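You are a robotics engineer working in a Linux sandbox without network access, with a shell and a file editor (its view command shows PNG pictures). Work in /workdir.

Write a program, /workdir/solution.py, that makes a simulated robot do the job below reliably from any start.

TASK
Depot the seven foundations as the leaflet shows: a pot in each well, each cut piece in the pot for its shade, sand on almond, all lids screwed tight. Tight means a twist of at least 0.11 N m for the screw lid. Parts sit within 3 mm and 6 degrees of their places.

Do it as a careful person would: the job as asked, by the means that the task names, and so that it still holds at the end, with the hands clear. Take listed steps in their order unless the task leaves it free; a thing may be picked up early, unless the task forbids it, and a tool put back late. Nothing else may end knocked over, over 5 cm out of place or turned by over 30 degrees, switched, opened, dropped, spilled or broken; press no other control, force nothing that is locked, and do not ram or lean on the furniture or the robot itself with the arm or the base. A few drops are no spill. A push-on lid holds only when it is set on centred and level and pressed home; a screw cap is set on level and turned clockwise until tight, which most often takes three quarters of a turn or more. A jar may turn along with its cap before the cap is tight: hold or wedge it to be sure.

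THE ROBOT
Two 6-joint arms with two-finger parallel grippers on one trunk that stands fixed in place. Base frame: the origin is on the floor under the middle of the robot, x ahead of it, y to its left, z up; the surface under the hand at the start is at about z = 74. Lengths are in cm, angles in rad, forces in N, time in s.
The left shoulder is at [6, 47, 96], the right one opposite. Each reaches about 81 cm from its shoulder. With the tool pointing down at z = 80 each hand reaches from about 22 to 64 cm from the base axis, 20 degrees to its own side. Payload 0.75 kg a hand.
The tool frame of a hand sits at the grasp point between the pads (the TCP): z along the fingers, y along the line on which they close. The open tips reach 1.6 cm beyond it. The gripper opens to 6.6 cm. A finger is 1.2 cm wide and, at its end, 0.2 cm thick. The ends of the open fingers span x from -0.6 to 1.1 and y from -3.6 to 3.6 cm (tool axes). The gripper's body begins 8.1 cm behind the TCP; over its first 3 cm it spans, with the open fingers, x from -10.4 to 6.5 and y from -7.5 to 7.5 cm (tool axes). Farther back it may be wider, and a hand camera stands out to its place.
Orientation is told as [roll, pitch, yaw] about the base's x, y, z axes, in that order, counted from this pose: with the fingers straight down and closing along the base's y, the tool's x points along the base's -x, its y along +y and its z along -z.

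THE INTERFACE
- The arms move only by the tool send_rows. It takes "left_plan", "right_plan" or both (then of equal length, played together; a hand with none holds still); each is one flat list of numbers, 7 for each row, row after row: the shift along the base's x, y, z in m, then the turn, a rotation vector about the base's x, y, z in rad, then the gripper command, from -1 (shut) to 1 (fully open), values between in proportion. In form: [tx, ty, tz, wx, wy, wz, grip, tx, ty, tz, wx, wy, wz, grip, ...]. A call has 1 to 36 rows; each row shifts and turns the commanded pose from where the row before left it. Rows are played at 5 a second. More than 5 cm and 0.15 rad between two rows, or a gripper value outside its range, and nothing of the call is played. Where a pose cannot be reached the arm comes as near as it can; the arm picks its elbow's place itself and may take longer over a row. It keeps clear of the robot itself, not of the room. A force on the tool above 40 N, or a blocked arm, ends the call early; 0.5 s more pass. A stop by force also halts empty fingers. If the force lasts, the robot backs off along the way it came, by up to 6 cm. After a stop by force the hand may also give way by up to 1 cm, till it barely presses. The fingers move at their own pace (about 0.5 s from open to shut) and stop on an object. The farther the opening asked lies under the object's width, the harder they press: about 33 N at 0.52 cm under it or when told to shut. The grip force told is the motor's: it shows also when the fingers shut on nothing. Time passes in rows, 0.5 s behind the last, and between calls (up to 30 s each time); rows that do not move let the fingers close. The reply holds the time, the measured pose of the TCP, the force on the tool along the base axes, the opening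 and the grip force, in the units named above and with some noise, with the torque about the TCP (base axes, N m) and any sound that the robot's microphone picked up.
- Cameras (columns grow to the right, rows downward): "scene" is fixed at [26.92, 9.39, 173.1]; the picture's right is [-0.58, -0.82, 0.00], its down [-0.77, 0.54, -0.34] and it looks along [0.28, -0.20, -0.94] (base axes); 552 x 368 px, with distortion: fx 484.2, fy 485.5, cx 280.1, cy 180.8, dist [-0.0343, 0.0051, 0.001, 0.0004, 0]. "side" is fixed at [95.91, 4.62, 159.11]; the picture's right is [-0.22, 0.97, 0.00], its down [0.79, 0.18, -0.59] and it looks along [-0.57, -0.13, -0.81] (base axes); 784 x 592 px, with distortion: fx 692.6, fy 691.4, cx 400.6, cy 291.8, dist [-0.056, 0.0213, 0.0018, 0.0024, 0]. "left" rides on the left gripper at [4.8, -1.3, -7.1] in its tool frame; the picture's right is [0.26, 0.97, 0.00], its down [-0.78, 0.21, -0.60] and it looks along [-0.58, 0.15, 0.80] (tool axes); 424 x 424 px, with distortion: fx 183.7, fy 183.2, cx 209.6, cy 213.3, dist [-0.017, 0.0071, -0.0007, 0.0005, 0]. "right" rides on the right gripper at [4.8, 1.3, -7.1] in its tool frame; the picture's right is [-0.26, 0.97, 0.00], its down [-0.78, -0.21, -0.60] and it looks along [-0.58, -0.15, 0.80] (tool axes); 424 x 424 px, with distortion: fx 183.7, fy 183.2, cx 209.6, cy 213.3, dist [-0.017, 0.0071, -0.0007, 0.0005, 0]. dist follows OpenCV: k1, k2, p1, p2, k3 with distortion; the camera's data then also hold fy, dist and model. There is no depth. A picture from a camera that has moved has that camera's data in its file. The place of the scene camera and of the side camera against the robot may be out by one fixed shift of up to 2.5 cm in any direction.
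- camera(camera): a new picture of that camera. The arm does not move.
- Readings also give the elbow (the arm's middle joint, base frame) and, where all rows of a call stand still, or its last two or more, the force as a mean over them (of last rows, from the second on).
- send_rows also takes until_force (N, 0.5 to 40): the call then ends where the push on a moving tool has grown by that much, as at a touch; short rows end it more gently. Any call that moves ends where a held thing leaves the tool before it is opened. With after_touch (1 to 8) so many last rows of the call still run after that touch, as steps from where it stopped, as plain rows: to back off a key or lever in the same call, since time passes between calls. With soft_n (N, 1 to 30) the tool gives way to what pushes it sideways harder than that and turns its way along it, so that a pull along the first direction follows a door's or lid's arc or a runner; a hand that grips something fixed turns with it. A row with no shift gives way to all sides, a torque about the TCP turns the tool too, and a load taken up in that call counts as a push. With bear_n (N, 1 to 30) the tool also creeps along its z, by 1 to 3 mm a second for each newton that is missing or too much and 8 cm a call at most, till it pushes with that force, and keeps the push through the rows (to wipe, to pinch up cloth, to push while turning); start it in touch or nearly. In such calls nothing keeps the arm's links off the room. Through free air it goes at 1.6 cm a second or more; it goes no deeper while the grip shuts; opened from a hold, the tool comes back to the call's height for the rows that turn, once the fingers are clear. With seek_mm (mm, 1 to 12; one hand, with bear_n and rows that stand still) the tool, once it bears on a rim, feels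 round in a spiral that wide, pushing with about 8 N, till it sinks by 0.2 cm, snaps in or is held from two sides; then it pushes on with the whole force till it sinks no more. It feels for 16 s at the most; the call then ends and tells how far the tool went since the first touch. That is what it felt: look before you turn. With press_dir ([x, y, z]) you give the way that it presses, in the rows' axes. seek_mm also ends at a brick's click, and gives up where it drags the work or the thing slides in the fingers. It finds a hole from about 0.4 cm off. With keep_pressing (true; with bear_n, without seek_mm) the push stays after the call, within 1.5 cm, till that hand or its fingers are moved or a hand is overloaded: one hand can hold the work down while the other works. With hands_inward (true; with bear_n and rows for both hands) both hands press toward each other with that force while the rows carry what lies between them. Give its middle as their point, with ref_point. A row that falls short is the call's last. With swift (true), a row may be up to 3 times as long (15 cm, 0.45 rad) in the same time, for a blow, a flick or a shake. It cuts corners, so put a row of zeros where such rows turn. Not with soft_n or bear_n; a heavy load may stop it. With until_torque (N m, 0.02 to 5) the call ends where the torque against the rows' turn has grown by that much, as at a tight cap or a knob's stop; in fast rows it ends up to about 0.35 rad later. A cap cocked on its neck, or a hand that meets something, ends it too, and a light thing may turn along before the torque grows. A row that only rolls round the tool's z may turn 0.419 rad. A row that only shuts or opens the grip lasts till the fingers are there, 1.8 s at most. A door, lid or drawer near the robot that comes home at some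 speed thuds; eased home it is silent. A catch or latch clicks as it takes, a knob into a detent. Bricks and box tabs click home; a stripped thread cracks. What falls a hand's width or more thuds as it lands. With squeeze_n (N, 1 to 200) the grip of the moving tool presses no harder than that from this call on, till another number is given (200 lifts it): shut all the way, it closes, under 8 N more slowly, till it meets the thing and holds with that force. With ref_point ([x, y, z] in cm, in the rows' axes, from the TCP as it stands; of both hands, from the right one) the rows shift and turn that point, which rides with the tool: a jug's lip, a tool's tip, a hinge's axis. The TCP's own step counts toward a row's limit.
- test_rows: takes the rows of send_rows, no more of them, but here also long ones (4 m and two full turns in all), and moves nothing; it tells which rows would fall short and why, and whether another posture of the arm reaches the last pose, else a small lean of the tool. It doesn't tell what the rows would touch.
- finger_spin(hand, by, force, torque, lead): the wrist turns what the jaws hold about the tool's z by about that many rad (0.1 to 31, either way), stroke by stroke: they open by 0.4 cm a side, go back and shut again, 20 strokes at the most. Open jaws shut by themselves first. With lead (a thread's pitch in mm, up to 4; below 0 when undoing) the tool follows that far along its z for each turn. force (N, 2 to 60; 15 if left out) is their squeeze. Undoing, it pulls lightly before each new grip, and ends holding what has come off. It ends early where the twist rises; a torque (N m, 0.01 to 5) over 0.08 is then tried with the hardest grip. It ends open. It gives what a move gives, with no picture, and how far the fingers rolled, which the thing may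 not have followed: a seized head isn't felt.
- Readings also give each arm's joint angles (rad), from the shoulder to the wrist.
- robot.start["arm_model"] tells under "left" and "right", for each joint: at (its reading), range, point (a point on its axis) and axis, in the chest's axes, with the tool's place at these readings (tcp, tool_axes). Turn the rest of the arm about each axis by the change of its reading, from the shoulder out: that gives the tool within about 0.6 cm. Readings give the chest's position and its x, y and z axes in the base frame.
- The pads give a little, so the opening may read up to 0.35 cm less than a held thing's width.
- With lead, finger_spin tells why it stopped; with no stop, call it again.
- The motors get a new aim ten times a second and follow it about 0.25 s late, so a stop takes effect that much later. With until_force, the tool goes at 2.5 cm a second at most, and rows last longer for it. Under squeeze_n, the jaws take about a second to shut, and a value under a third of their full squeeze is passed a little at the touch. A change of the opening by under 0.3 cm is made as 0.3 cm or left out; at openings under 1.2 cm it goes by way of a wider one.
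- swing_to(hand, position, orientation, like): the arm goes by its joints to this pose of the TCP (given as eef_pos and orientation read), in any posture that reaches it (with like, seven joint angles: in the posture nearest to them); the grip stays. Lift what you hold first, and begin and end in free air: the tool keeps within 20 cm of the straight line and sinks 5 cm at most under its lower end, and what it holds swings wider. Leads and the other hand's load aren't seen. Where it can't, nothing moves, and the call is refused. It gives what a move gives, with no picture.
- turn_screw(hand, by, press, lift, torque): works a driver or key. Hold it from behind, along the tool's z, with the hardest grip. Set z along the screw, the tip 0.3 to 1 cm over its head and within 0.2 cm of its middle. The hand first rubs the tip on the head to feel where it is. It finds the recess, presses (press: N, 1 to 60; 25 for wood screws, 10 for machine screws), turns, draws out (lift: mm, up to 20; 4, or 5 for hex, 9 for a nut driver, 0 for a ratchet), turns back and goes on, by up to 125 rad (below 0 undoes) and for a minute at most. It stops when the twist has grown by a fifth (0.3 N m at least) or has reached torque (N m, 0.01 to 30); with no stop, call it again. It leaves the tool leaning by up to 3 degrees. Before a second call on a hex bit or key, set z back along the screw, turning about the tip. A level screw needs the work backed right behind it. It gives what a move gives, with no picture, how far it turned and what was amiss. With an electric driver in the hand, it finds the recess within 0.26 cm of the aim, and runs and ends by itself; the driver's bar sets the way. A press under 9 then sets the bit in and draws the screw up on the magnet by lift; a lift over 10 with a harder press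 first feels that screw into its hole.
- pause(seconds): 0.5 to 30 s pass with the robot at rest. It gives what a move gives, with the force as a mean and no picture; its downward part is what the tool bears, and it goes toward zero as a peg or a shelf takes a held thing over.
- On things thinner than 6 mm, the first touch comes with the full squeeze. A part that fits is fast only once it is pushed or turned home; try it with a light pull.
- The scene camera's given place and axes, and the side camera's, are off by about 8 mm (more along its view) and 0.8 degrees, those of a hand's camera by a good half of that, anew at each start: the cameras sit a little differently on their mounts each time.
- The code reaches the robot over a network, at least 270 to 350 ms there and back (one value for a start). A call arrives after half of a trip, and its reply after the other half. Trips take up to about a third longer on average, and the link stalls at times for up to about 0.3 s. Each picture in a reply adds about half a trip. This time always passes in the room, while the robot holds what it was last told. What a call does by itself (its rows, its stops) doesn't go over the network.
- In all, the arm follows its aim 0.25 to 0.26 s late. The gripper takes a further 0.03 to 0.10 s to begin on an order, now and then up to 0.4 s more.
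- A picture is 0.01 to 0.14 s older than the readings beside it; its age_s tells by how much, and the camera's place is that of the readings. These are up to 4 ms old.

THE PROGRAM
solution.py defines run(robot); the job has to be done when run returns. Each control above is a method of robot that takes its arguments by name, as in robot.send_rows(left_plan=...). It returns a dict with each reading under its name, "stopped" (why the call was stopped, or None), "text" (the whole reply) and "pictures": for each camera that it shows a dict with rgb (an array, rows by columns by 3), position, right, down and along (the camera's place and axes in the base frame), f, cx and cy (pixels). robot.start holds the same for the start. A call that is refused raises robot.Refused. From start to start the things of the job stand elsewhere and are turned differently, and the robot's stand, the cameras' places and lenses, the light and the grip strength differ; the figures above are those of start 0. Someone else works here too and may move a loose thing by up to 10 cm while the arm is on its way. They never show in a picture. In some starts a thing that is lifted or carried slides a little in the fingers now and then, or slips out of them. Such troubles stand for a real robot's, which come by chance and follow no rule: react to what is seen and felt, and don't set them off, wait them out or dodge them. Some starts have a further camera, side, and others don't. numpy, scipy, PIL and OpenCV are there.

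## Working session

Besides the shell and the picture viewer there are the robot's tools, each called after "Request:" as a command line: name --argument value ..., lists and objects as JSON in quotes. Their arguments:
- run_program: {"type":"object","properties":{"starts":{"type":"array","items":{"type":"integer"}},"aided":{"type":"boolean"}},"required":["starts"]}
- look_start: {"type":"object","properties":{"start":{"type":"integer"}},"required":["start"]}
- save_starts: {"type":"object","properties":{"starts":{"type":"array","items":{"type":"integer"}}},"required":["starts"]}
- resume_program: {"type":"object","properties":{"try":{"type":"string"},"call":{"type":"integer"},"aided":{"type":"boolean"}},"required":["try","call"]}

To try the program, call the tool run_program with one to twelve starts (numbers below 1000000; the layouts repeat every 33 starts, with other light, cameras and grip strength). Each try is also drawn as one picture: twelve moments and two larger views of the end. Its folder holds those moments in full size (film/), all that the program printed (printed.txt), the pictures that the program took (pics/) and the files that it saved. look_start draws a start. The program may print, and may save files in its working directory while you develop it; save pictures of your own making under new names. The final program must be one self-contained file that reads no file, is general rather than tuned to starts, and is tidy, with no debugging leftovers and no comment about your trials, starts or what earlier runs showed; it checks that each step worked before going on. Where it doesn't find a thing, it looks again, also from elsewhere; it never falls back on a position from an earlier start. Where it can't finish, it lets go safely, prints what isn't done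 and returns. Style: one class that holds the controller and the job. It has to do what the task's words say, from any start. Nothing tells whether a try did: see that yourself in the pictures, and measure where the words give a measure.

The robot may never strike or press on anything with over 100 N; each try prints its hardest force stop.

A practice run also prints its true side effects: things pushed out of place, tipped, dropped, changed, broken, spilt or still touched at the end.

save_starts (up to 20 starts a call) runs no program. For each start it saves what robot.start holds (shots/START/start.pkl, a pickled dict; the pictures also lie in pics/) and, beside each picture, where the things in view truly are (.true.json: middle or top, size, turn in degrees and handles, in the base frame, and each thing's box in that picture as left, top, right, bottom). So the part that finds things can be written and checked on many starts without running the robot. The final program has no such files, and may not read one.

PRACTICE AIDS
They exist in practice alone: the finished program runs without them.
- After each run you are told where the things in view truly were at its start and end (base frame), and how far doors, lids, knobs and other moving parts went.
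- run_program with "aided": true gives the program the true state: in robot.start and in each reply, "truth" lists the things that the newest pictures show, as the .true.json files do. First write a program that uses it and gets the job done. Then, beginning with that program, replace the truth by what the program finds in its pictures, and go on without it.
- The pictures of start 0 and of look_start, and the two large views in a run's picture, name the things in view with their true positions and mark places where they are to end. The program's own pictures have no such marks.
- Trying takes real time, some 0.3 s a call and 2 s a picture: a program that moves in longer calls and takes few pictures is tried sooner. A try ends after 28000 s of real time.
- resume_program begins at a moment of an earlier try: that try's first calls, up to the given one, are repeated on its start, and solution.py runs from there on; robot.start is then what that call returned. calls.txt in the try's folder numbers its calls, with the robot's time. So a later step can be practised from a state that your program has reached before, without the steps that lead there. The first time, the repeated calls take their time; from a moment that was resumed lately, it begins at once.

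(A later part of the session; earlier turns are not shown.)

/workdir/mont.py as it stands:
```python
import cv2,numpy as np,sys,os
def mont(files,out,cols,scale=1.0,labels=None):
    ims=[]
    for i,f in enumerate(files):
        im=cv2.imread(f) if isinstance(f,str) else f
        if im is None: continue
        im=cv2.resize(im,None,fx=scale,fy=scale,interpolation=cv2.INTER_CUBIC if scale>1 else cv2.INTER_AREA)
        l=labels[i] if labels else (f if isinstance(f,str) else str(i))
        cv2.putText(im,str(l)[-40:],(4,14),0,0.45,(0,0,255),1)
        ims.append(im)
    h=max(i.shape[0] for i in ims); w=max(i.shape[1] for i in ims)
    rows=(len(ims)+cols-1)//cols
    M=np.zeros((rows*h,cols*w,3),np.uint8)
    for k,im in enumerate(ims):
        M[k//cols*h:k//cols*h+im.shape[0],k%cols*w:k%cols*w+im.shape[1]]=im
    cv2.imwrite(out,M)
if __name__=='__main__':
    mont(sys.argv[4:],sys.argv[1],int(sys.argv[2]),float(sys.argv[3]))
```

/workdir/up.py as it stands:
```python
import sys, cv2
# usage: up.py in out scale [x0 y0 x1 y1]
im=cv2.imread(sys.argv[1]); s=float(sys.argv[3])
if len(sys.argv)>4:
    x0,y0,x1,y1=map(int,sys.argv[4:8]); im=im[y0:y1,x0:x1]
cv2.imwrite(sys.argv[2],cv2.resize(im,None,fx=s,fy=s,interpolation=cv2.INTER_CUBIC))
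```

Request:
run_program --starts '[0]'

```text
start 0: the program ran to its end; ended at 57 s after 38 calls; force stops 0; side effects: none; picture: runs/005_start0/film.png
truly, at the start (base frame, cm): square pot middle [50.1, 22.6, 75.2], turned 67.0 degrees; square pot middle [35.1, -8.8, 76.0], turned -148.0 degrees; square pot middle [62.9, 23.1, 75.2], turned -46.0 degrees; square pot middle [42.5, 12.4, 76.0], turned 16.0 degrees; square pot middle [51.0, 13.2, 76.0], turned 163.0 degrees; square pot middle [31.7, -2.0, 75.7], turned -167.0 degrees; cut cocoa piece middle [57.6, 4.5, 81.6], turned -90.0 degrees; cut chestnut piece middle [57.6, -0.5, 81.5], turned -90.0 degrees; cut amber piece middle [57.6, -5.5, 81.5], turned -90.0 degrees; cut toffee piece middle [57.6, -10.5, 81.5], turned -90.0 degrees; cut honey piece middle [57.6, -15.5, 81.5], turned -90.0 degrees; cut almond piece middle [57.6, -20.5, 81.5], turned -90.0 degrees; cut sand piece middle [57.6, -25.5, 81.5], turned -90.0 degrees; screw lid middle [36.5, -35.5, 75.3], turned -96.0 degrees; screw lid middle [50.0, -34.8, 75.3], turned -90.0 degrees; screw lid middle [43.2, -34.8, 75.3], turned -90.0 degrees
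truly, at the end (base frame, cm): square pot middle [50.1, 22.6, 75.2], turned 67.0 degrees; square pot middle [35.1, -8.8, 76.0], turned -148.0 degrees; square pot middle [62.9, 23.1, 75.2], turned -46.0 degrees; square pot middle [42.5, 12.4, 76.0], turned 16.0 degrees; square pot middle [51.0, 13.2, 76.0], turned 163.0 degrees; square pot middle [31.7, -2.0, 75.7], turned -167.0 degrees; cut cocoa piece middle [57.6, 4.5, 81.6], turned -90.0 degrees; cut chestnut piece middle [57.6, -0.5, 81.5], turned -90.0 degrees; cut amber piece middle [57.6, -5.5, 81.5], turned -90.0 degrees; cut toffee piece middle [57.6, -10.5, 81.5], turned -90.0 degrees; cut honey piece middle [57.6, -15.5, 81.5], turned -90.0 degrees; cut almond piece middle [57.6, -20.5, 81.5], turned -90.0 degrees; cut sand piece middle [57.6, -25.5, 81.5], turned -90.0 degrees; screw lid middle [36.5, -35.5, 75.3], turned -96.0 degrees; screw lid middle [50.0, -34.8, 75.3], turned -90.0 degrees; screw lid middle [43.2, -34.8, 75.3], turned -90.0 degrees
1. ] err [-0.04  0.24  0.58] [-0.54 -0.39 -0.07] F [0.2, 0.6, 2.1] t 6.6 None [] real 0.83
cam left 0.7
go left [42.5 12.4 81. ] err [-0.06  0.25  0.54] [-0.43 -0.36 -0.07] F [-1.0, 1.0, 2.4] t 8.5 None [] real 0.7
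go left [42.7 12.4 81. ] err [-0.3   0.27  0.38] [-0.35 -0.22 -0.07] F [-3.0, 3.0, 1.8] t 9.9 None [] real 0.64
go left [42.9 12.4 81. ] err [-0.41  0.2   0.34] [-0.35 -0.22 -0.07] F [-6.1, 5.2, 1.6] t 11.3 None [] real 0.66
go left [42.7 12.4 81. ] err [-0.2   0.19  0.34] [-0.35 -0.22 -0.07] F [-2.4, 2.2, 0.3] t 12.8 None [] real 0.67
go left [42.5 12.4 81. ] err [-0.09  0.22  0.23] [-0.24 -0.19 -0.13] F [3.4, -2.4, 0.5] t 14.2 None [] real 0.79
go left [42.5 12.4 79. ] err [-0.07  0.09  0.73] [-0.58 -0.46 -0.13] F [2.1, -0.2, 3.3] t 15.6 None [] real 0.64
cam left 0.58
go left [42.5 12.4 86. ] err [-0.54  0.49 -1.23] [ 0.86  0.96 -0.14] F [0.2, -0.3, -4.0] t 17.9 None [] real 0.97
go left [50.  22.6 81. ] err [-0.52  0.26  0.48] [-0.26  0.86  0.09] F [-6.0, 3.2, 1.6] t 20.2 None [] real 1.2
cam left 0.56
go left [50.  22.6 86. ] err [-0.61  0.21 -1.2 ] [0.1  2.01 0.09] F [0.5, 0.4, -3.5] t 22.3 None [] real 0.8
go left [45  4 84] err [-0.34  0.01  0.11] [-0.29  0.23 -0.63] F [-9.4, 10.5, -0.7] t 25.0 None [] real 1.21
cam left 0.7
go left [45  4 80] err [-0.24 -0.01  0.54] [-0.4  -0.11 -0.17] F [1.7, -1.2, 2.9] t 27.1 None [] real 0.8
cam left 0.52
go left [45  4 80] err [-0.22  0.09  0.25] [-0.4  -0.17 -0.29] F [2.2, -2.5, 2.5] t 30.0 None [] real 1.11
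cam left 0.65
go left [45 -1 82] err [-0.25  0.57 -1.58] [ 0.8   1.72 -0.03] F [8.9, -11.0, -2.9] t 33.1 None [] real 1.2
cam left 0.64
go left [55  6 87] err [-0.49  0.42 -2.01] [ 0.91  2.5  -0.37] F [5.9, -5.0, -3.1] t 35.8 None [] real 1.19
cam left 0.69
cam side 1.2
go left [ 35  25 100] err [ 0.16 -0.16  0.07] [-0.17  0.17 -0.17] F [5.5, -4.1, 0.2] t 40.1 None [] real 1.68
go right [ 43 -35  82] err [-0.7  -0.16  0.31] [0.11 0.11 0.11] F [-4.5, -1.7, 1.9] t 43.0 None [] real 1.5
cam right 0.8
go right [ 43 -35  88] err [-0.54 -0.1  -0.69] [-0.23  0.97  0.12] F [0.2, -0.5, -4.4] t 45.1 None [] real 0.89
go right [ 45 -19  82] err [-0.59 -0.17  0.07] [ 0.11 -0.17  0.23] F [-6.4, -4.6, 1.2] t 47.5 None [] real 1.05
cam right 0.53
go right [ 45 -19  90] err [-0.55 -0.09 -1.17] [-0.68  2.81 -0.12] F [0.2, 0.1, -4.7] t 51.6 None [] real 1.63
cam right 0.7
go right [ 45 -19  90] err [-0.29 -0.24 -0.38] [-1.59  2.53 -0.46] F [-3.9, -3.6, -2.2] t 55.7 None [] real 1.71
cam right 0.62
cam side 1.13
```

```bash
cd /workdir; head -12 runs/005_start0/printed.txt; ls runs/005_start0 runs/005_start0/pics; head -5 runs/005_start0/calls.txt | cut -c1-300; python3 mont.py v/a.png 3 1.4 $(ls runs/005_start0/pics/*left.png | tail -8) 
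```

```text
/workdir/runs/005_start0 ['.link', 'solution.py', 'printed.txt', 'pics']
go right [ 30 -30 100] err [0.27 0.03 0.26] [ 0.11 -0.11  0.11] F [4.7, 3.4, 0.7] t 2.1 None [] real 0.87
go left [42 13 88] err [-0.07  0.09  0.64] [-0.57 -0.23  0.29] F [0.2, 0.3, 1.7] t 4.3 None [] real 0.88
cam left 0.65
taken
dict_keys(['stopped', 'text', 'taken', 'pictures'])
go left [42.5 12.4 81. ] err [-0.04  0.24  0.58] [-0.54 -0.39 -0.07] F [0.2, 0.6, 2.1] t 6.6 None [] real 0.83
cam left 0.7
go left [42.5 12.4 81. ] err [-0.06  0.25  0.54] [-0.43 -0.36 -0.07] F [-1.0, 1.0, 2.4] t 8.5 None [] real 0.7
go left [42.7 12.4 81. ] err [-0.3   0.27  0.38] [-0.35 -0.22 -0.07] F [-3.0, 3.0, 1.8] t 9.9 None [] real 0.64
go left [42.9 12.4 81. ] err [-0.41  0.2   0.34] [-0.35 -0.22 -0.07] F [-6.1, 5.2, 1.6] t 11.3 None [] real 0.66
go left [42.7 12.4 81. ] err [-0.2   0.19  0.34] [-0.35 -0.22 -0.07] F [-2.4, 2.2, 0.3] t 12.8 None [] real 0.67
runs/005_start0:
calls.txt
film
film.png
log.pkl
pics
printed.txt
solution.py

runs/005_start0/pics:
000_left.json
000_left.png
000_right.json
000_right.png
000_scene.json
000_scene.png
000_side.json
000_side.png
003_left.json
003_left.png
006_left.json
006_left.png
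014_left.json
014_left.png
018_left.json
018_left.png
022_left.json
022_left.png
024_left.json
024_left.png
027_left.json
027_left.png
029_left.json
029_left.png
032_left.json
032_left.png
033_side.json
033_side.png
037_right.json
037_right.png
040_right.json
040_right.png
043_right.json
043_right.png
045_right.json
045_right.png
046_side.json
046_side.png
1 2.1 s send_rows
2 4.3 s send_rows
3 4.7 s camera
4 6.6 s send_rows
5 7.0 s camera
```

View /workdir/v/a.png

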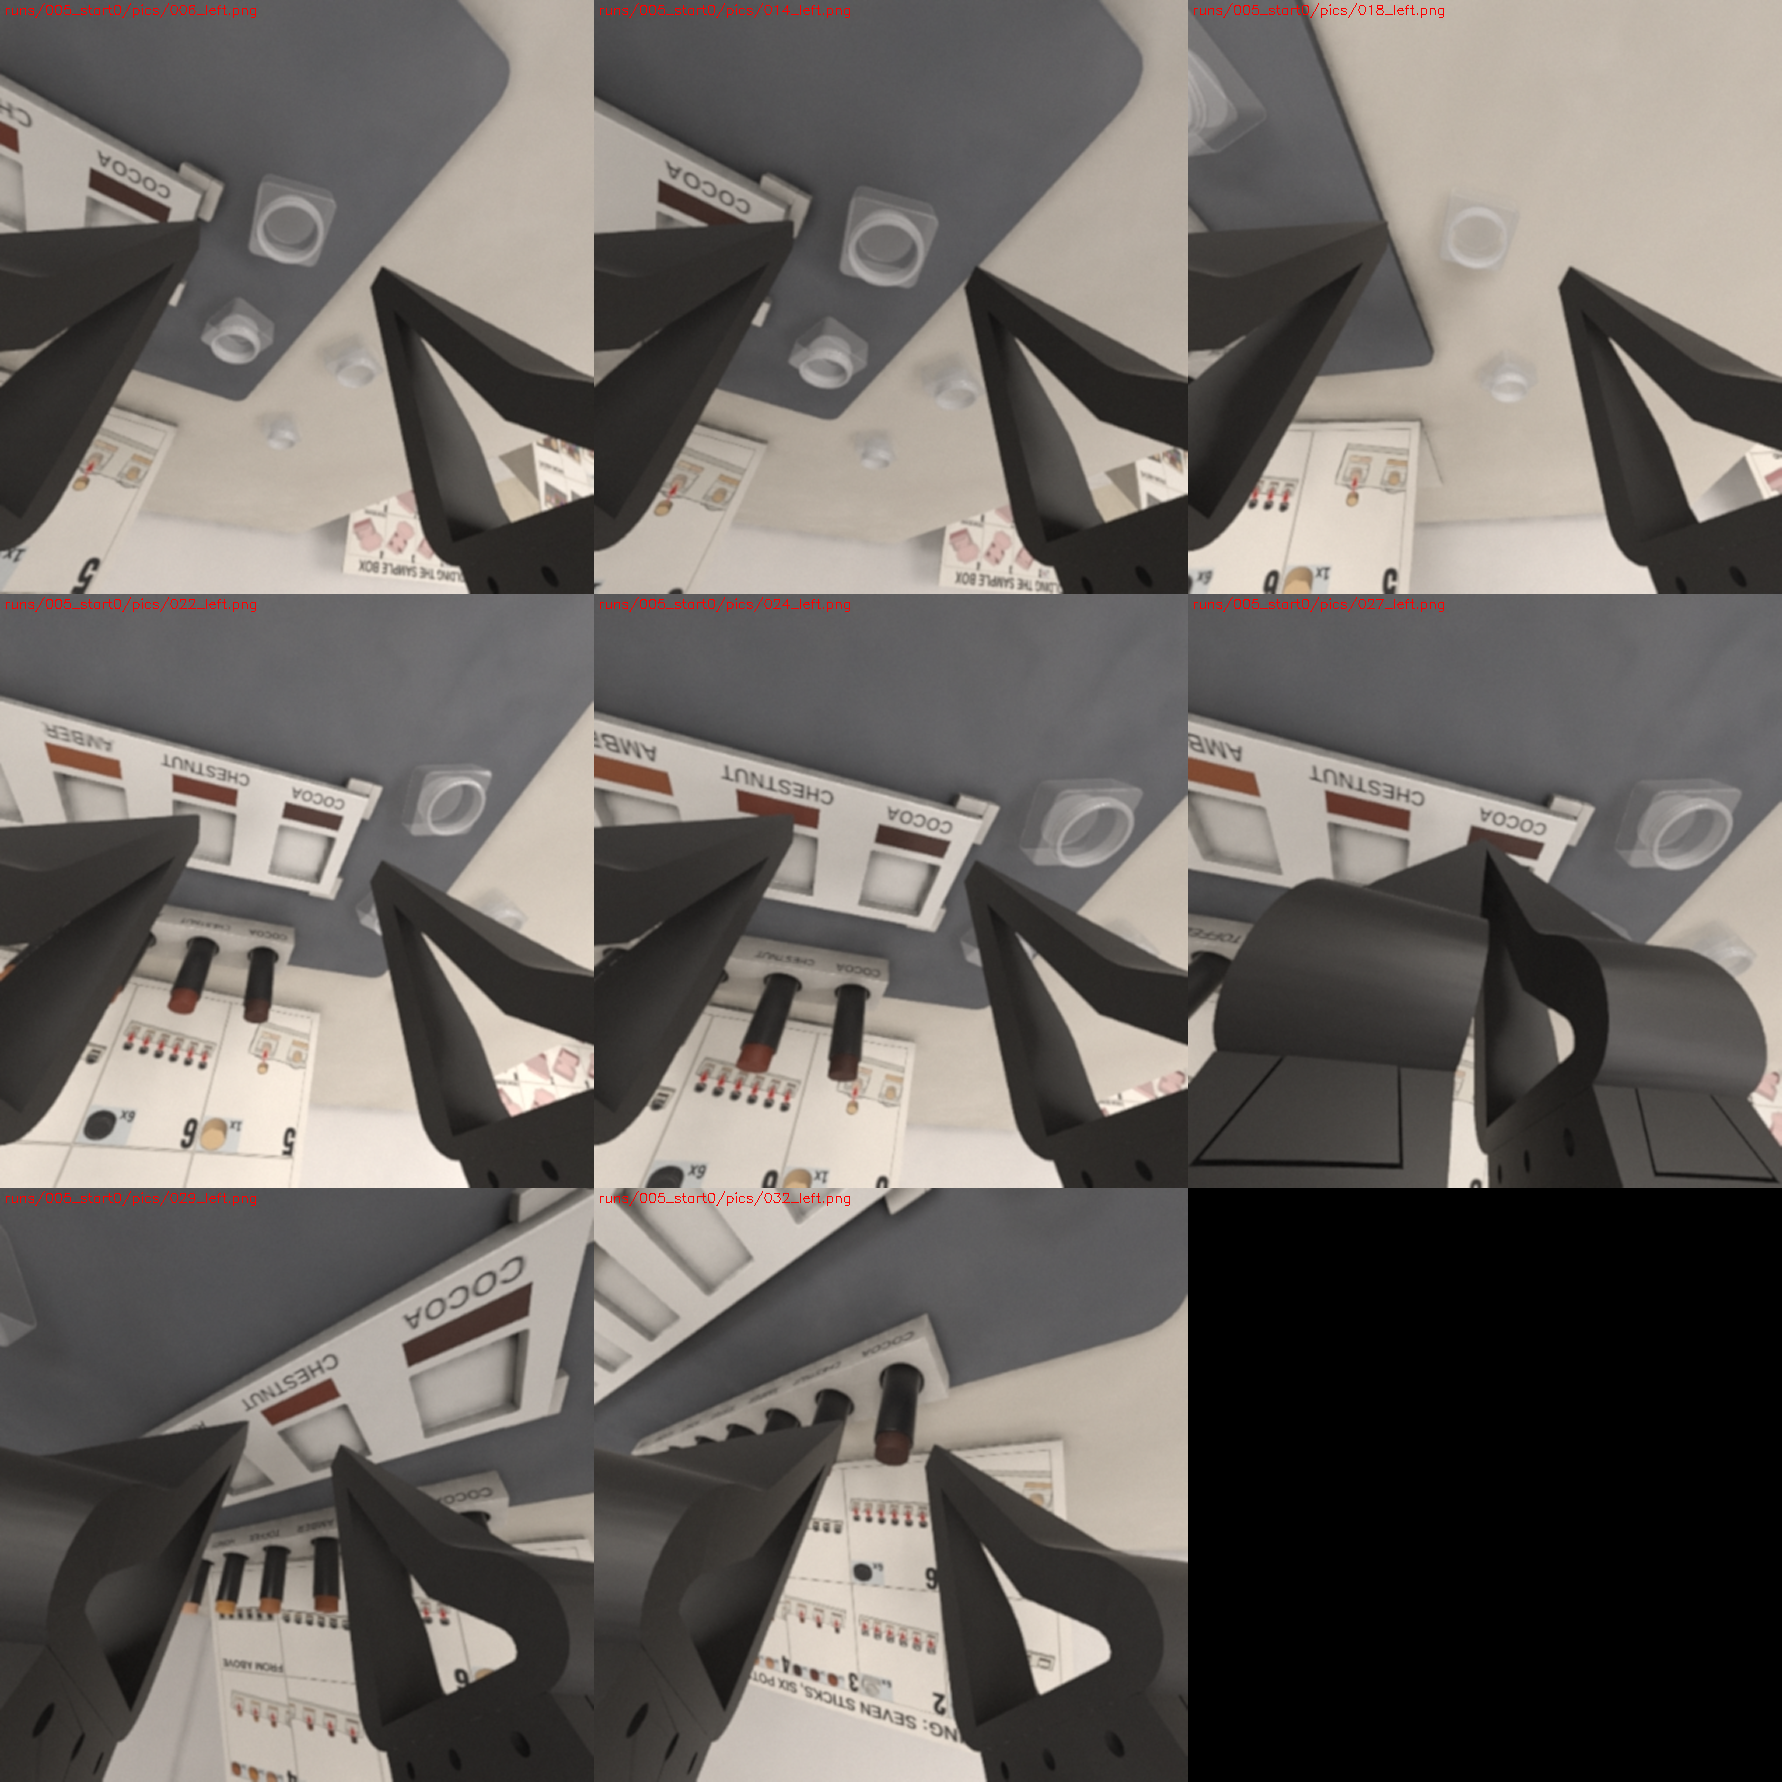

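```bash
cd /workdir; python3 mont.py v/a.png 2 1.7 $(ls runs/005_start0/pics/*right.png | tail -4); python3 up.py runs/005_start0/pics/033_side.png v/b.png 2 330 100 784 520 
```

```text
(no output)
```

View /workdir/v/a.png

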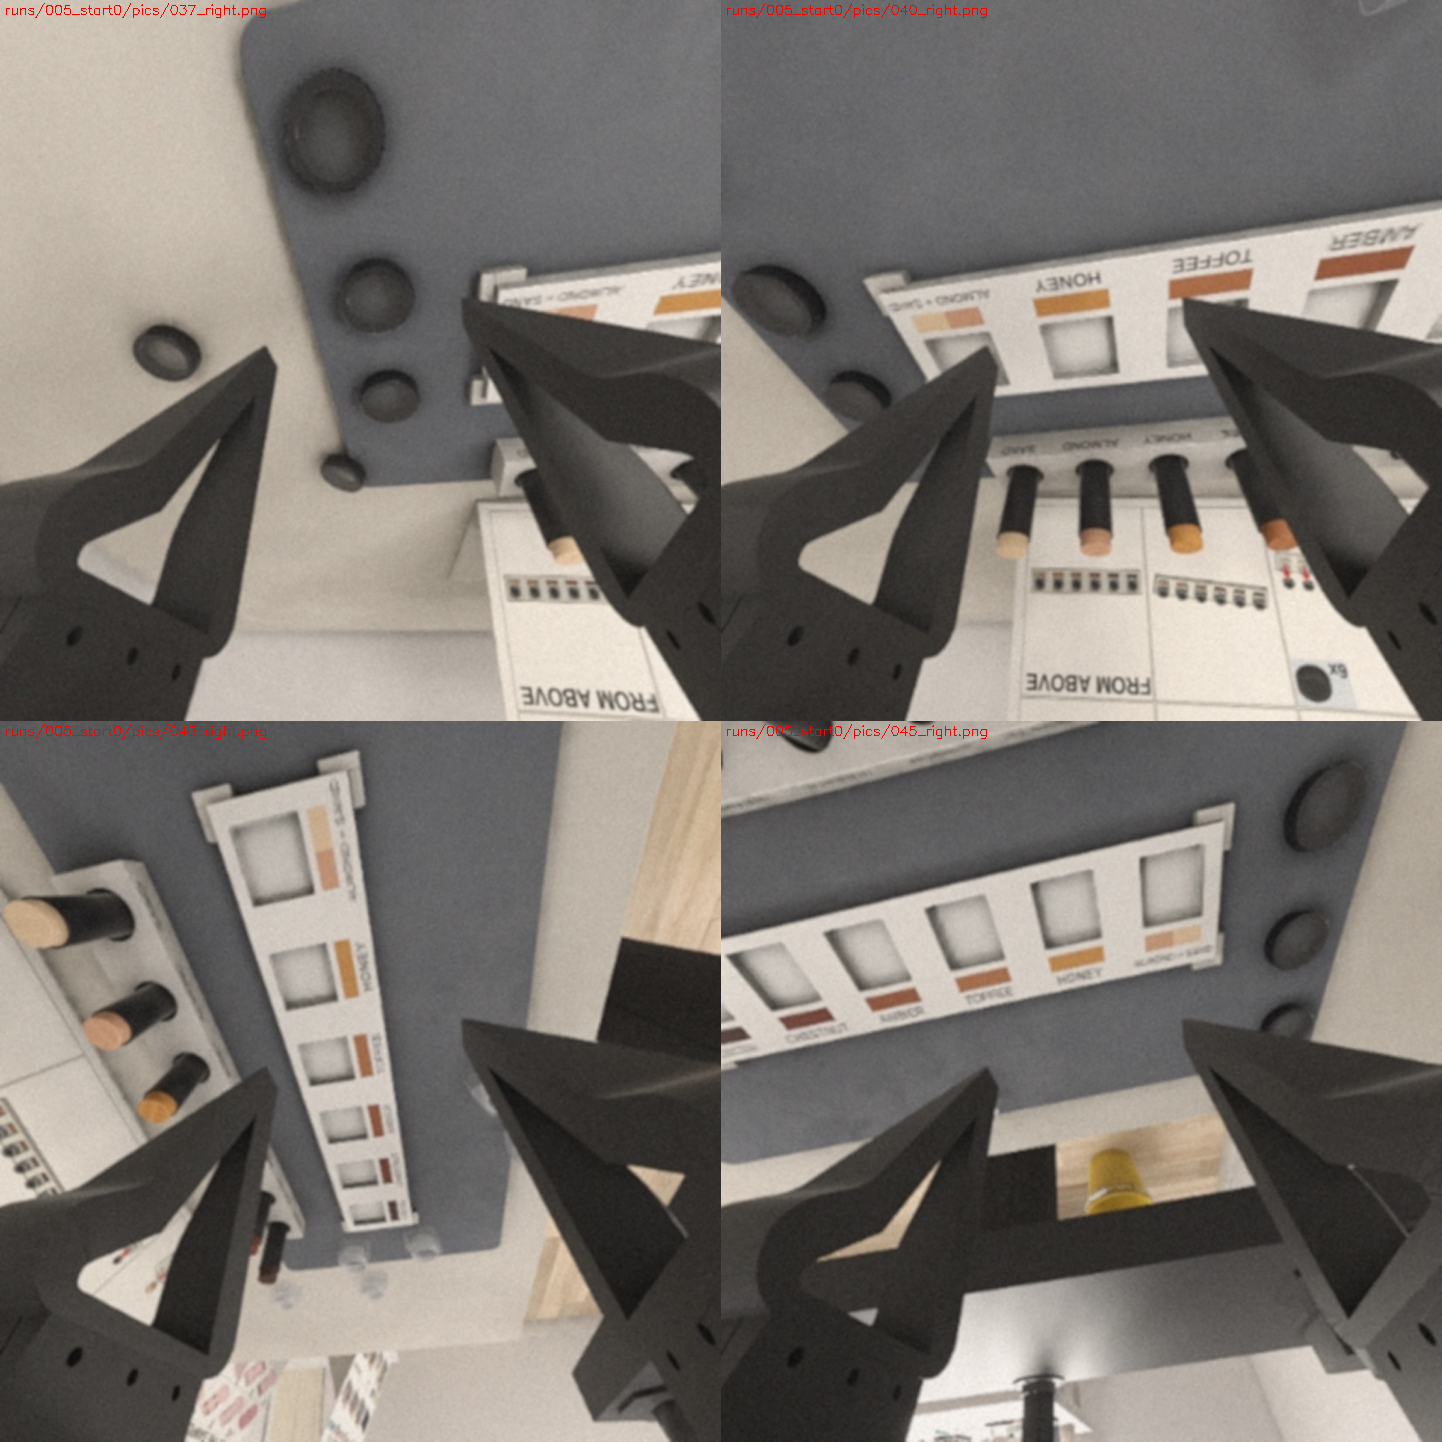

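View /workdir/v/b.png

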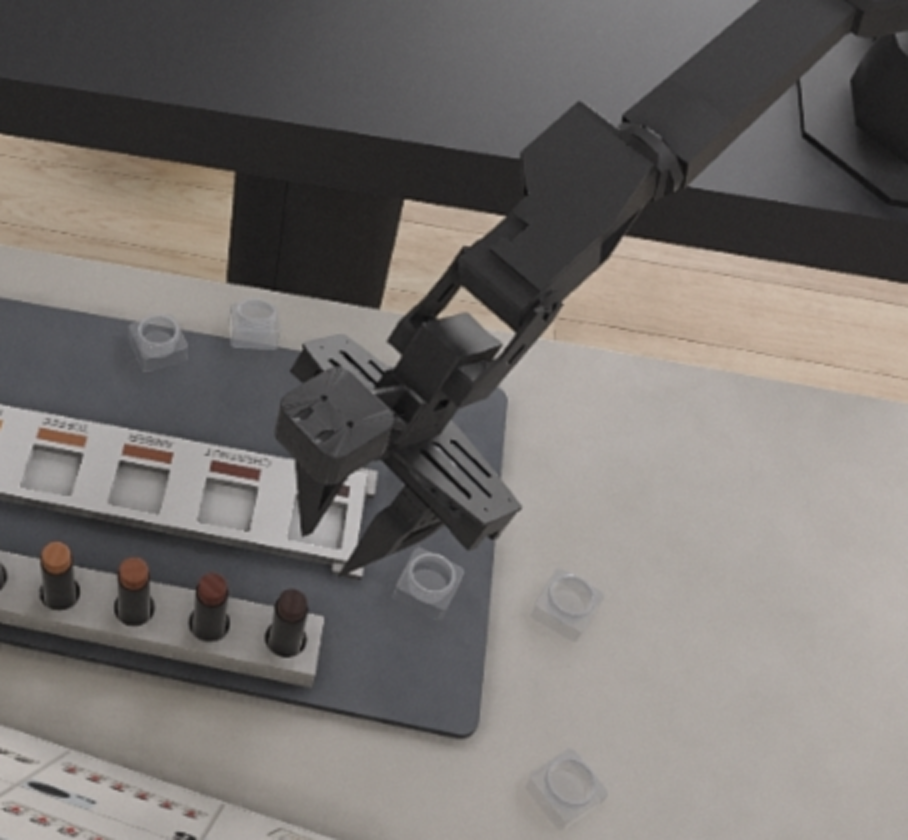

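```bash
cd /workdir; cat > cam.py <<'E'
import numpy as np, cv2, json, pickle
from scipy.spatial.transform import Rotation as Rot
class Cam:
    def __init__(s,d,rgb=None):
        s.p=np.array(d['position'],float); R=np.array([d['right'],d['down'],d['along']],float).T
        u,_,vt=np.linalg.svd(R); s.R=u@vt
        s.f=np.array([d['f'],d['fy']]); s.c=np.array([d['cx'],d['cy']]); s.k=np.array(d['dist'],float)
        s.rgb=d['rgb'] if rgb is None else rgb
    def copy(s):
        import copy; return copy.copy(s)
    def moved(s,x):
        c=s.copy(); c.p=s.p+x[:3]; c.R=Rot.from_rotvec(x[3:6]).as_matrix()@s.R; return c
    def proj(s,P):
        q=(np.asarray(P,float)-s.p)@s.R; z=np.maximum(q[...,2],1e-3); x=q[...,0]/z; y=q[...,1]/z
        r2=np.minimum(x*x+y*y,4); k1,k2,p1,p2,k3=s.k; a=1+r2*(k1+r2*k2)
        return np.stack([x*a+2*p1*x*y+p2*(r2+2*x*x),y*a+p1*(r2+2*y*y)+2*p2*x*y],-1)*s.f+s.c
    def ray(s,uv):
        d=(np.asarray(uv,float)-s.c)/s.f; x,y=d[...,0].copy(),d[...,1].copy(); k1,k2,p1,p2,k3=s.k
        for _ in range(8):
            r2=x*x+y*y; a=1+r2*(k1+r2*k2)
            x,y=(d[...,0]-2*p1*x*y-p2*(r2+2*x*x))/a,(d[...,1]-p1*(r2+2*y*y)-2*p2*x*y)/a
        return np.stack([x,y,np.ones_like(x)],-1)@s.R.T
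    def plane(s,uv,z):
        d=s.ray(uv); return s.p+d*((z-s.p[2])/d[...,2])[...,None]
    def ortho(s,x0,x1,y0,y1,z,res):
        # rows: x descending, cols: y descending
        X,Y=np.meshgrid(np.arange(x1,x0,-res),np.arange(y1,y0,-res),indexing='ij')
        uv=s.proj(np.stack([X,Y,np.full_like(X,z)],-1)).astype(np.float32)
        return cv2.remap(s.rgb,uv[...,0],uv[...,1],cv2.INTER_CUBIC)
def load(path):
    return Cam(json.load(open(path[:-4]+'.json')),cv2.imread(path)[...,::-1].copy())
def save(path,rgb): cv2.imwrite(path,np.ascontiguousarray(rgb[...,::-1]) if rgb.ndim==3 else rgb)
E
cat > t1.py <<'E'
from cam import *
c=load('runs/005_start0/pics/046_side.png'); c=load('shots/0/pics/000_side.png')
T=json.load(open('shots/0/pics/000_side.true.json'))['things']
# correct camera with truth boxes
P=np.array([t['centre'] for t in T]); B=np.array([t['box'] for t in T]); uv=(B[:,:2]+B[:,2:])/2
from scipy.optimize import least_squares
r=least_squares(lambda x:np.r_[(c.moved(x).proj(P)-uv).ravel(),x[:3]/1.5,x[3:]/0.015],np.zeros(6)); print(r.x,np.abs(r.fun).mean())
c=c.moved(r.x)
res=0.045
o=c.ortho(26,70,-45,27,76.0,res)
for x in range(30,70,5):
    cv2.putText(o,str(x),(0,int((70-x)/res)),0,0.5,(255,0,0)); cv2.line(o,(0,int((70-x)/res)),(o.shape[1],int((70-x)/res)),(0,255,0),1)
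for y in range(-40,27,5):
    cv2.putText(o,str(y),(int((27-y)/res),12),0,0.5,(255,0,0)); cv2.line(o,(int((27-y)/res),0),(int((27-y)/res),o.shape[0]),(0,255,0),1)
save('v/a.png',o)
E
python3 t1.py
```

```text
[ 1.61495062e+00 -8.00635185e-01 -5.37889548e-01  3.86026882e-03
  1.11792702e-03 -9.28446954e-04] 0.32635855697320865
```

View /workdir/v/a.png

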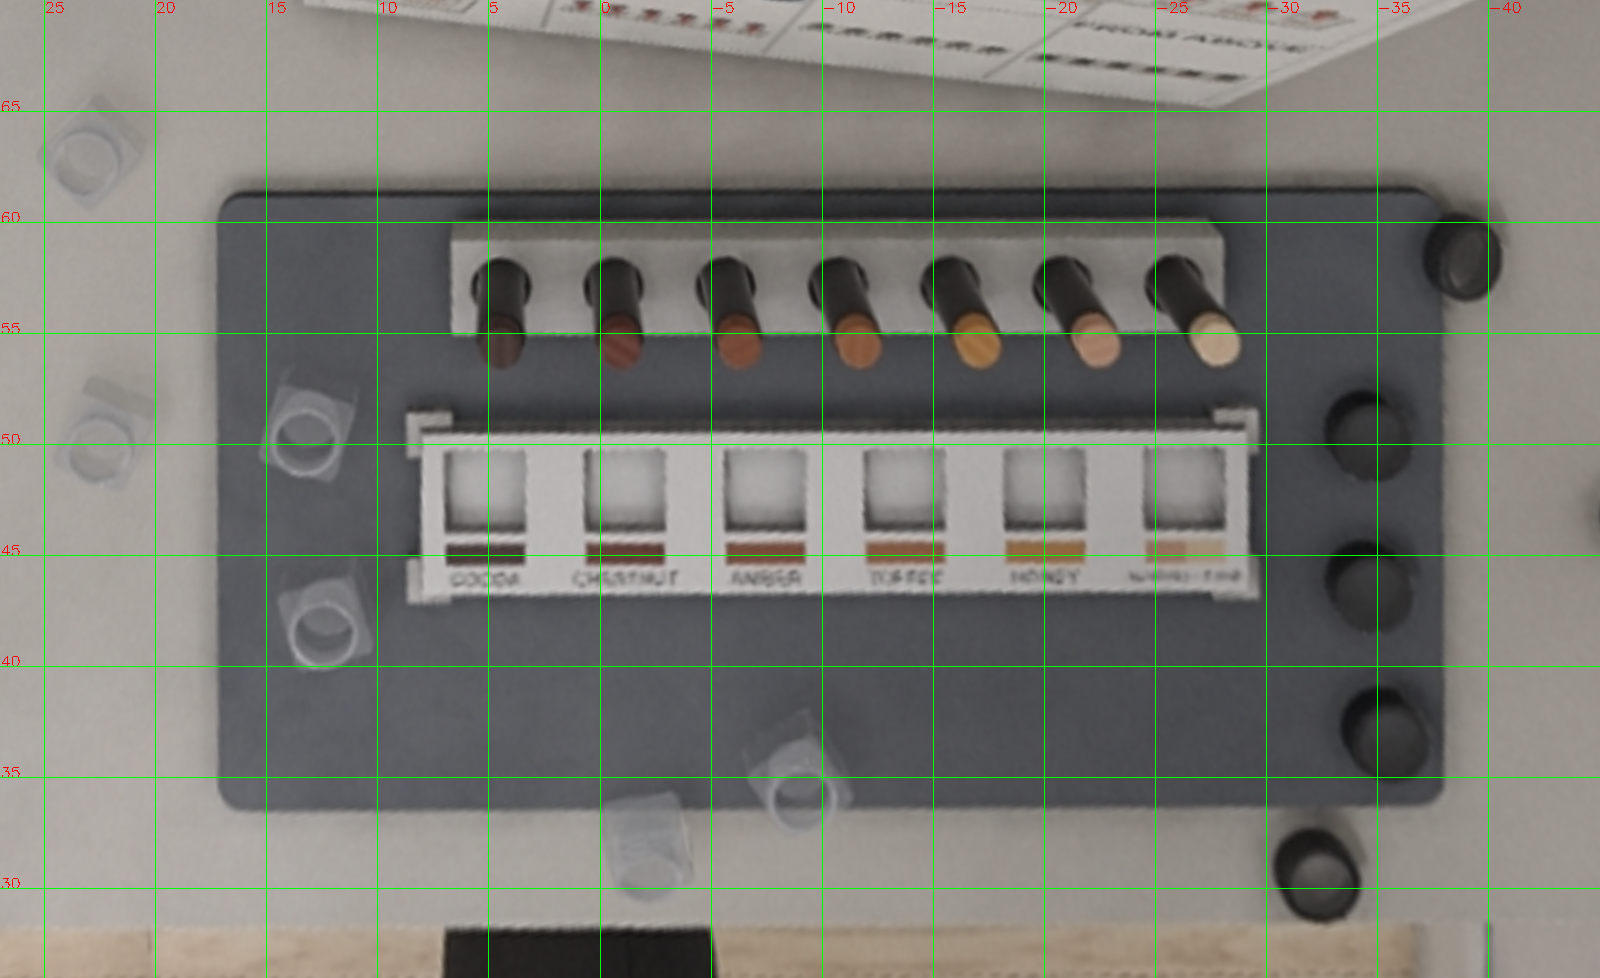

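```bash
cd /workdir; cat > kin.py <<'E'
import numpy as np
from scipy.spatial.transform import Rotation as Rot
R0=np.diag([-1.,1,-1])
def rx(a): c,s=np.cos(a),np.sin(a); return np.array([[1,0,0],[0,c,-s],[0,s,c]])
def ry(a): c,s=np.cos(a),np.sin(a); return np.array([[c,0,s],[0,1,0],[-s,0,c]])
def rz(a): c,s=np.cos(a),np.sin(a); return np.array([[c,-s,0],[s,c,0],[0,0,1]])
def tool(yaw,lean): return rz(np.radians(yaw))@ry(-np.radians(lean))@R0
def pose(r,h): return np.array(r[h+'_eef_pos']), Rot.from_euler('xyz',r[h+'_orientation']).as_matrix()@R0
SH={'left':np.array([6,47,96.]),'right':np.array([6,-47,96.])}
UP=np.array([5.955,0,30.0]); L1=np.linalg.norm(UP); A1=np.arctan2(UP[0],UP[2]); L2=30.0; L3=19.97
def fk(h,q):
    R=rz(q[0])@ry(q[1]); e=SH[h]+R@UP; R=R@ry(q[2]); w=e+R[:,2]*L2
    R=R@rz(q[3])@ry(q[4])@rz(q[5]); return w+R[:,2]*L3,R
def ik(h,p,R):
    w=p-R[:,2]*L3-SH[h]; a=np.arctan2(w[1],w[0]); r=np.hypot(w[0],w[1]); d=min(np.linalg.norm(w),L1+L2-1e-6)
    b=np.arccos((L1*L1+d*d-L2*L2)/(2*L1*d)); e=np.pi-np.arccos((L1*L1+L2*L2-d*d)/(2*L1*L2))
    q1=np.arctan2(r,w[2])-b-A1; q2=e+A1
    M=(rz(a)@ry(q1+q2)).T@R
    return np.array([a,q1,q2,np.arctan2(M[1,2],M[0,2]),np.arccos(M[2,2]),np.arctan2(M[2,1],-M[2,0])])
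E
python3 - <<'E'
import pickle
from kin import *
L=pickle.load(open('runs/005_start0/log.pkl','rb'))
np.set_printoptions(precision=4,suppress=True,linewidth=200)
for e in L:
    if e[0]=='go':
        _,h,p,R,r=e
        q=ik(h,*pose(r,h)); qc=ik(h,np.array(p,float),R)
        print(h[0],np.array(r[h+'_joint angles'])[[0,1,3,4,5,6]],q,'e',np.round((qc-q)*1000,1),r[h+'_gripper_width'])
E
```

```text
r [ 0.613 -0.187  1.97   0.     1.356  0.609] [ 0.6115 -0.187   1.9712  0.0005  1.3546  0.6094] e [ 4.8 -4.1 13.  -0.5 -6.1  6.9] 6.6
l [0.754 0.555 1.349 0.005 1.23  0.757] [-0.7547  0.5539  1.3487 -0.0048  1.2292 -0.7581] e [-2.2 18.  -8.8  4.8  0.6  1.2] 6.6
l [0.756 0.675 1.384 0.003 1.07  1.031] [-0.7549  0.6757  1.3858 -0.0025  1.0687 -1.0317] e [ -3.8  22.9 -21.4   2.5  10.   -6.3] 6.6
l [0.756 0.677 1.386 0.003 1.07  1.031] [-0.7554  0.6767  1.3853 -0.0013  1.0698 -1.0328] e [ -3.3  21.8 -20.9   1.3   8.9  -5.2] 6.6
l [0.756 0.681 1.386 0.002 1.07  1.031] [-0.7554  0.6797  1.3856 -0.0021  1.0692 -1.0324] e [ -0.6  23.3 -29.9   2.1  13.6  -2.8] 6.6
l [0.756 0.684 1.379 0.002 1.073 1.031] [-0.7552  0.6839  1.3792 -0.0021  1.0714 -1.0322] e [  1.9  23.8 -32.3   2.1  15.6  -0.3] 6.6
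l [0.756 0.684 1.379 0.002 1.073 1.031] [-0.7552  0.6844  1.3784 -0.0021  1.0718 -1.0322] e [ -0.8  18.7 -22.7   2.1  11.   -3. ] 6.6
l [0.756 0.684 1.381 0.002 1.072 1.031] [-0.7564  0.6846  1.3821 -0.001   1.0696 -1.0329] e [ -2.3  13.9 -17.7   1.    9.1  -5. ] 6.6
l [0.757 0.709 1.395 0.002 1.026 1.033] [-0.7576  0.7091  1.3927 -0.0021  1.0269 -1.0335] e [ -1.1  24.3 -18.9   2.1   7.5  -4.4] 6.6
l [0.759 0.632 1.349 0.002 1.185 1.035] [-0.7587  0.631   1.3504 -0.0007  1.1826 -1.0354] e [  0.1  -7.6 -30.7   0.7  15.9  -2.6] 6.6
l [0.503 0.681 1.381 0.014 1.093 0.096] [-0.5023  0.6798  1.3818 -0.0126  1.091  -0.0965] e [ -4.   19.3 -18.6  12.6 -11.7  -8.4] 6.6
l [0.503 0.641 1.332 0.016 1.203 0.096] [-0.5024  0.6404  1.3325 -0.0164  1.2004 -0.0964] e [ -3.9 -16.4 -14.   16.4  -1.3  -8.5] 6.6
l [0.836 0.967 0.74  0.007 1.435 0.824] [-0.8362  0.9667  0.7398 -0.0064  1.4341 -0.8243] e [  2.1  17.3 -30.    6.4  13.6  -9.8] 6.6
l [0.836 1.004 0.787 0.005 1.344 0.829] [-0.8362  1.0035  0.7888 -0.0033  1.3428 -0.8325] e [  2.1  23.6 -28.2   3.3  11.2  -1.7] 6.6
l [0.836 1.005 0.796 0.002 1.333 0.829] [-0.835   1.0031  0.7995 -0.0026  1.3318 -0.8294] e [  0.9  24.  -38.9   2.6  22.1  -4.7] 0.0
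l [ 0.894  0.89   1.051 -0.03   0.885  0.124] [-0.8932  0.8896  1.0522  0.0295  0.8825 -0.1244] e [ -8.  -19.1 -11.6  21.7   1.7 -17. ] 3.3
l [ 0.689  0.801  1.105  0.031  0.756 -0.03 ] [-0.6901  0.8018  1.1046 -0.0302  0.7555  0.0273] e [ -6.4 -25.5  -7.6  29.  -10.8 -25. ] 3.3
l [0.648 0.04  1.721 0.005 1.381 0.641] [-0.6475  0.0411  1.7206 -0.0043  1.3806 -0.6437] e [-1.5 -7.1 11.2  4.3 -4.7 -5.3] 6.6
r [0.314 0.346 1.951 0.003 0.846 0.309] [0.314  0.346  1.951  0.0034 0.8459 0.3097] e [ -0.4  23.9 -27.3  -3.4   2.1   3.9] 6.6
r [0.314 0.26  1.881 0.002 1.019 0.311] [0.3147 0.2592 1.8817 0.0017 1.018  0.3118] e [ -1.1  -6.6 -17.2  -1.7   6.4   1.8] 6.6
r [0.628 0.592 1.522 0.    1.025 0.623] [ 0.6271  0.5923  1.5224 -0.0001  1.0233  0.6231] e [ -4.4  20.1 -34.5   0.1  18.   -0.5] 6.6
r [ 0.62   0.525  1.393  0.019  1.271 -0.955] [ 0.62    0.5264  1.3903  0.0197  1.2718 -0.955 ] e [  2.7 -28.2   5.8 -19.7 -24.5   6.8] 6.6
r [ 0.621  0.524  1.365  0.002  1.304 -2.513] [ 0.6208  0.525   1.365   0.0034  1.3037 -2.5138] e [  1.9 -26.8  31.1  -3.4 -56.4  -5.1] 6.6
```

```bash
cd /workdir; cat > exbase.py <<'E'
import pickle, time
class C:
    def __init__(s,robot):
        s.robot=robot; s.r=robot.start; s.cmd={h:pose(s.r,h) for h in('left','right')}; s.g={'left':1.,'right':1.}; s.log=[]
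    def go(s,h,p,R,g=None,step=3.0,hold=0,tag='',**kw):
        p0,Ra=s.cmd[h]; d=np.array(p,float)-p0; w=Rot.from_matrix(R@Ra.T).as_rotvec()
        n=max(1,int(np.ceil(max(np.linalg.norm(d)/step,np.linalg.norm(w)/0.14))))
        if g is not None: s.g[h]=g
        rows=(list(d/100/n)+list(w/n)+[s.g[h]])*n+([0.]*6+[s.g[h]])*hold
        s.r=s.robot.send_rows(**{h+'_plan':[float(x) for x in rows]},**kw)
        s.cmd[h]=(np.array(p,float),R)
        if s.r['stopped']: print('stopped',s.r['stopped'])
        s.log.append(('go',h,np.array(p,float),R,s.r,tag))
    def look(s,c):
        s.p=s.robot.camera(camera=c); s.log.append(('cam',c,s.p['pictures'][c],s.r,s.cmd.get(c)))
    def save(s): pickle.dump(s.log,open('log.pkl','wb'))
E
cat > e2.py <<'E'
def run(robot):
    c=C(robot); rng=np.random.default_rng(1)
    c.go('right',[30,-35,100],tool(0,0))
    for h,sg in(('left',1),('right',-1)):
        p=np.array([42,10*sg,90.]); R=tool(-30*sg,10)
        c.go(h,p,R); q0=ik(h,p,R)
        for k in range(4): c.go(h,p,R,hold=8,tag='hold')
        for k in [1,2,3,4,5,6,7,8,7,6,5,4,3,2,1,0,-1,-2,-3,-4,-5,-6,-7,-6,-5,-4,-3,-2,-1,0,1,2,3,4]:
            c.go(h,*fk(h,q0+k*np.array([.004,.01,.01,.01,.01,.005])),tag='step')
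            if k%4==0: c.look(h)
        n=0
        while n<30:
            p=np.array([rng.uniform(38,52),sg*rng.uniform(0,22)+(0 if sg>0 else -6),rng.uniform(84,94)]); R=tool(-sg*rng.uniform(-25,85),rng.uniform(0,35))
            if p[0]>47: p[2]=max(p[2],89)
            if np.linalg.norm(p-R[:,2]*L3-SH[h])>59.5: continue
            n+=1
            c.go(h,p,R,g=rng.choice([1,1,0.3,-0.3]),tag='pose',hold=1); c.look(h)
        c.go(h,[30,35*sg,100],tool(0,0),g=1)
    c.look('scene'); c.look('side')
    c.save()
E
cat kin.py exbase.py e2.py > solution.py
```

```text
(no output)
```

Request:
run_program --starts '[0,9,14]'

```text
start 0: the program ran to its end; ended at 278 s after 219 calls; force stops 0; side effects: none; picture: runs/006_start0/film.png
truly, at the start (base frame, cm): square pot middle [50.1, 22.6, 75.2], turned 67.0 degrees; square pot middle [35.1, -8.8, 76.0], turned -148.0 degrees; square pot middle [62.9, 23.1, 75.2], turned -46.0 degrees; square pot middle [42.5, 12.4, 76.0], turned 16.0 degrees; square pot middle [51.0, 13.2, 76.0], turned 163.0 degrees; square pot middle [31.7, -2.0, 75.7], turned -167.0 degrees; cut cocoa piece middle [57.6, 4.5, 81.6], turned -90.0 degrees; cut chestnut piece middle [57.6, -0.5, 81.5], turned -90.0 degrees; cut amber piece middle [57.6, -5.5, 81.5], turned -90.0 degrees; cut toffee piece middle [57.6, -10.5, 81.5], turned -90.0 degrees; cut honey piece middle [57.6, -15.5, 81.5], turned -90.0 degrees; cut almond piece middle [57.6, -20.5, 81.5], turned -90.0 degrees; cut sand piece middle [57.6, -25.5, 81.5], turned -90.0 degrees; screw lid middle [36.5, -35.5, 75.3], turned -96.0 degrees; screw lid middle [50.0, -34.8, 75.3], turned -90.0 degrees; screw lid middle [43.2, -34.8, 75.3], turned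 -90.0 degrees
truly, at the end (base frame, cm): square pot middle [50.1, 22.6, 75.2], turned 67.0 degrees; square pot middle [35.1, -8.8, 76.0], turned -148.0 degrees; square pot middle [62.9, 23.1, 75.2], turned -46.0 degrees; square pot middle [42.5, 12.4, 76.0], turned 16.0 degrees; square pot middle [51.0, 13.2, 76.0], turned 163.0 degrees; square pot middle [31.7, -2.0, 75.7], turned -167.0 degrees; cut cocoa piece middle [57.6, 4.5, 81.6], turned -90.0 degrees; cut chestnut piece middle [57.6, -0.5, 81.5], turned -90.0 degrees; cut amber piece middle [57.6, -5.5, 81.5], turned -90.0 degrees; cut toffee piece middle [57.6, -10.5, 81.5], turned -90.0 degrees; cut honey piece middle [57.6, -15.5, 81.5], turned -90.0 degrees; cut almond piece middle [57.6, -20.5, 81.5], turned -90.0 degrees; cut sand piece middle [57.6, -25.5, 81.5], turned -90.0 degrees; screw lid middle [36.5, -35.5, 75.3], turned -96.0 degrees; screw lid middle [50.0, -34.8, 75.3], turned -90.0 degrees; screw lid middle [43.2, -34.8, 75.3], turned -90.0 degrees

start 9: the program ran to its end; ended at 280 s after 219 calls; force stops 0; side effects: none; picture: runs/006_start9/film.png
truly, at the start (base frame, cm): square pot middle [51.9, 32.3, 75.2], turned -78.0 degrees; square pot middle [47.1, 21.3, 76.0], turned 69.0 degrees; square pot middle [67.2, 19.6, 75.2], turned -50.0 degrees; square pot middle [37.1, 3.0, 76.0], turned 126.0 degrees; square pot middle [31.2, 15.5, 75.7], turned -126.0 degrees; square pot middle [32.6, 27.2, 75.2], turned -39.0 degrees; cut cocoa piece middle [57.6, 9.5, 81.6], turned -90.0 degrees; cut chestnut piece middle [57.6, 4.5, 81.5], turned -90.0 degrees; cut amber piece middle [57.6, -0.5, 81.5], turned -90.0 degrees; cut toffee piece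 middle [57.6, -5.5, 81.5], turned -90.0 degrees; cut honey piece middle [57.6, -10.5, 81.5], turned -90.0 degrees; cut almond piece middle [57.6, -15.5, 81.5], turned -90.0 degrees; cut sand piece middle [57.6, -20.5, 81.5], turned -90.0 degrees; screw lid middle [46.9, -40.0, 74.5], turned 69.0 degrees; screw lid middle [50.0, -29.8, 75.3], turned -90.0 degrees; screw lid middle [43.2, -29.8, 75.3], turned -90.0 degrees
truly, at the end (base frame, cm): square pot middle [51.9, 32.3, 75.2], turned -78.0 degrees; square pot middle [47.1, 21.3, 76.0], turned 69.0 degrees; square pot middle [67.2, 19.6, 75.2], turned -50.0 degrees; square pot middle [37.1, 3.0, 76.0], turned 126.0 degrees; square pot middle [31.2, 15.5, 75.7], turned -126.0 degrees; square pot middle [32.6, 27.2, 75.2], turned -39.0 degrees; cut cocoa piece middle [57.6, 9.5, 81.6], turned -90.0 degrees; cut chestnut piece middle [57.6, 4.5, 81.5], turned -90.0 degrees; cut amber piece middle [57.6, -0.5, 81.5], turned -90.0 degrees; cut toffee piece middle [57.6, -5.5, 81.5], turned -90.0 degrees; cut honey piece middle [57.6, -10.5, 81.5], turned -90.0 degrees; cut almond piece middle [57.6, -15.5, 81.5], turned -90.0 degrees; cut sand piece middle [57.6, -20.5, 81.5], turned -90.0 degrees; screw lid middle [46.9, -40.0, 74.5], turned 69.0 degrees; screw lid middle [50.0, -29.8, 75.3], turned -90.0 degrees; screw lid middle [43.2, -29.8, 75.3], turned -90.0 degrees

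start 14: the program ran to its end; ended at 281 s after 219 calls; force stops 0; side effects: none; picture: runs/006_start14/film.png
truly, at the start (base frame, cm): square pot middle [52.8, 30.4, 75.2], turned -110.0 degrees; square pot middle [62.3, 29.1, 75.2], turned 169.0 degrees; square pot middle [43.7, 34.7, 75.2], turned -22.0 degrees; square pot middle [29.3, 21.1, 75.2], turned -105.0 degrees; square pot middle [44.1, 27.5, 75.2], turned -64.0 degrees; square pot middle [35.8, 9.7, 76.0], turned 31.0 degrees; cut cocoa piece middle [57.6, 9.5, 81.6], turned -90.0 degrees; cut chestnut piece middle [57.6, 4.5, 81.5], turned -90.0 degrees; cut amber piece middle [57.6, -0.5, 81.5], turned -90.0 degrees; cut toffee piece middle [57.6, -5.5, 81.5], turned -90.0 degrees; cut honey piece middle [57.6, -10.5, 81.5], turned -90.0 degrees; cut almond piece middle [57.6, -15.5, 81.5], turned -90.0 degrees; cut sand piece middle [57.6, -20.5, 81.5], turned -90.0 degrees; screw lid middle [51.4, -39.6, 74.5], turned 48.0 degrees; screw lid middle [49.3, -31.5, 75.3], turned 26.0 degrees; screw lid middle [43.2, -29.8, 75.3], turned -90.0 degrees
truly, at the end (base frame, cm): square pot middle [52.8, 30.4, 75.2], turned -110.0 degrees; square pot middle [62.3, 29.1, 75.2], turned 169.0 degrees; square pot middle [43.7, 34.7, 75.2], turned -22.0 degrees; square pot middle [29.3, 21.1, 75.2], turned -105.0 degrees; square pot middle [44.1, 27.5, 75.2], turned -64.0 degrees; square pot middle [35.8, 9.7, 76.0], turned 31.0 degrees; cut cocoa piece middle [57.6, 9.5, 81.6], turned -90.0 degrees; cut chestnut piece middle [57.6, 4.5, 81.5], turned -90.0 degrees; cut amber piece middle [57.6, -0.5, 81.5], turned -90.0 degrees; cut toffee piece middle [57.6, -5.5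, 81.5], turned -90.0 degrees; cut honey piece middle [57.6, -10.5, 81.5], turned -90.0 degrees; cut almond piece middle [57.6, -15.5, 81.5], turned -90.0 degrees; cut sand piece middle [57.6, -20.5, 81.5], turned -90.0 degrees; screw lid middle [51.4, -39.6, 74.5], turned 48.0 degrees; screw lid middle [49.3, -31.5, 75.3], turned 26.0 degrees; screw lid middle [43.2, -29.8, 75.3], turned -90.0 degrees
```

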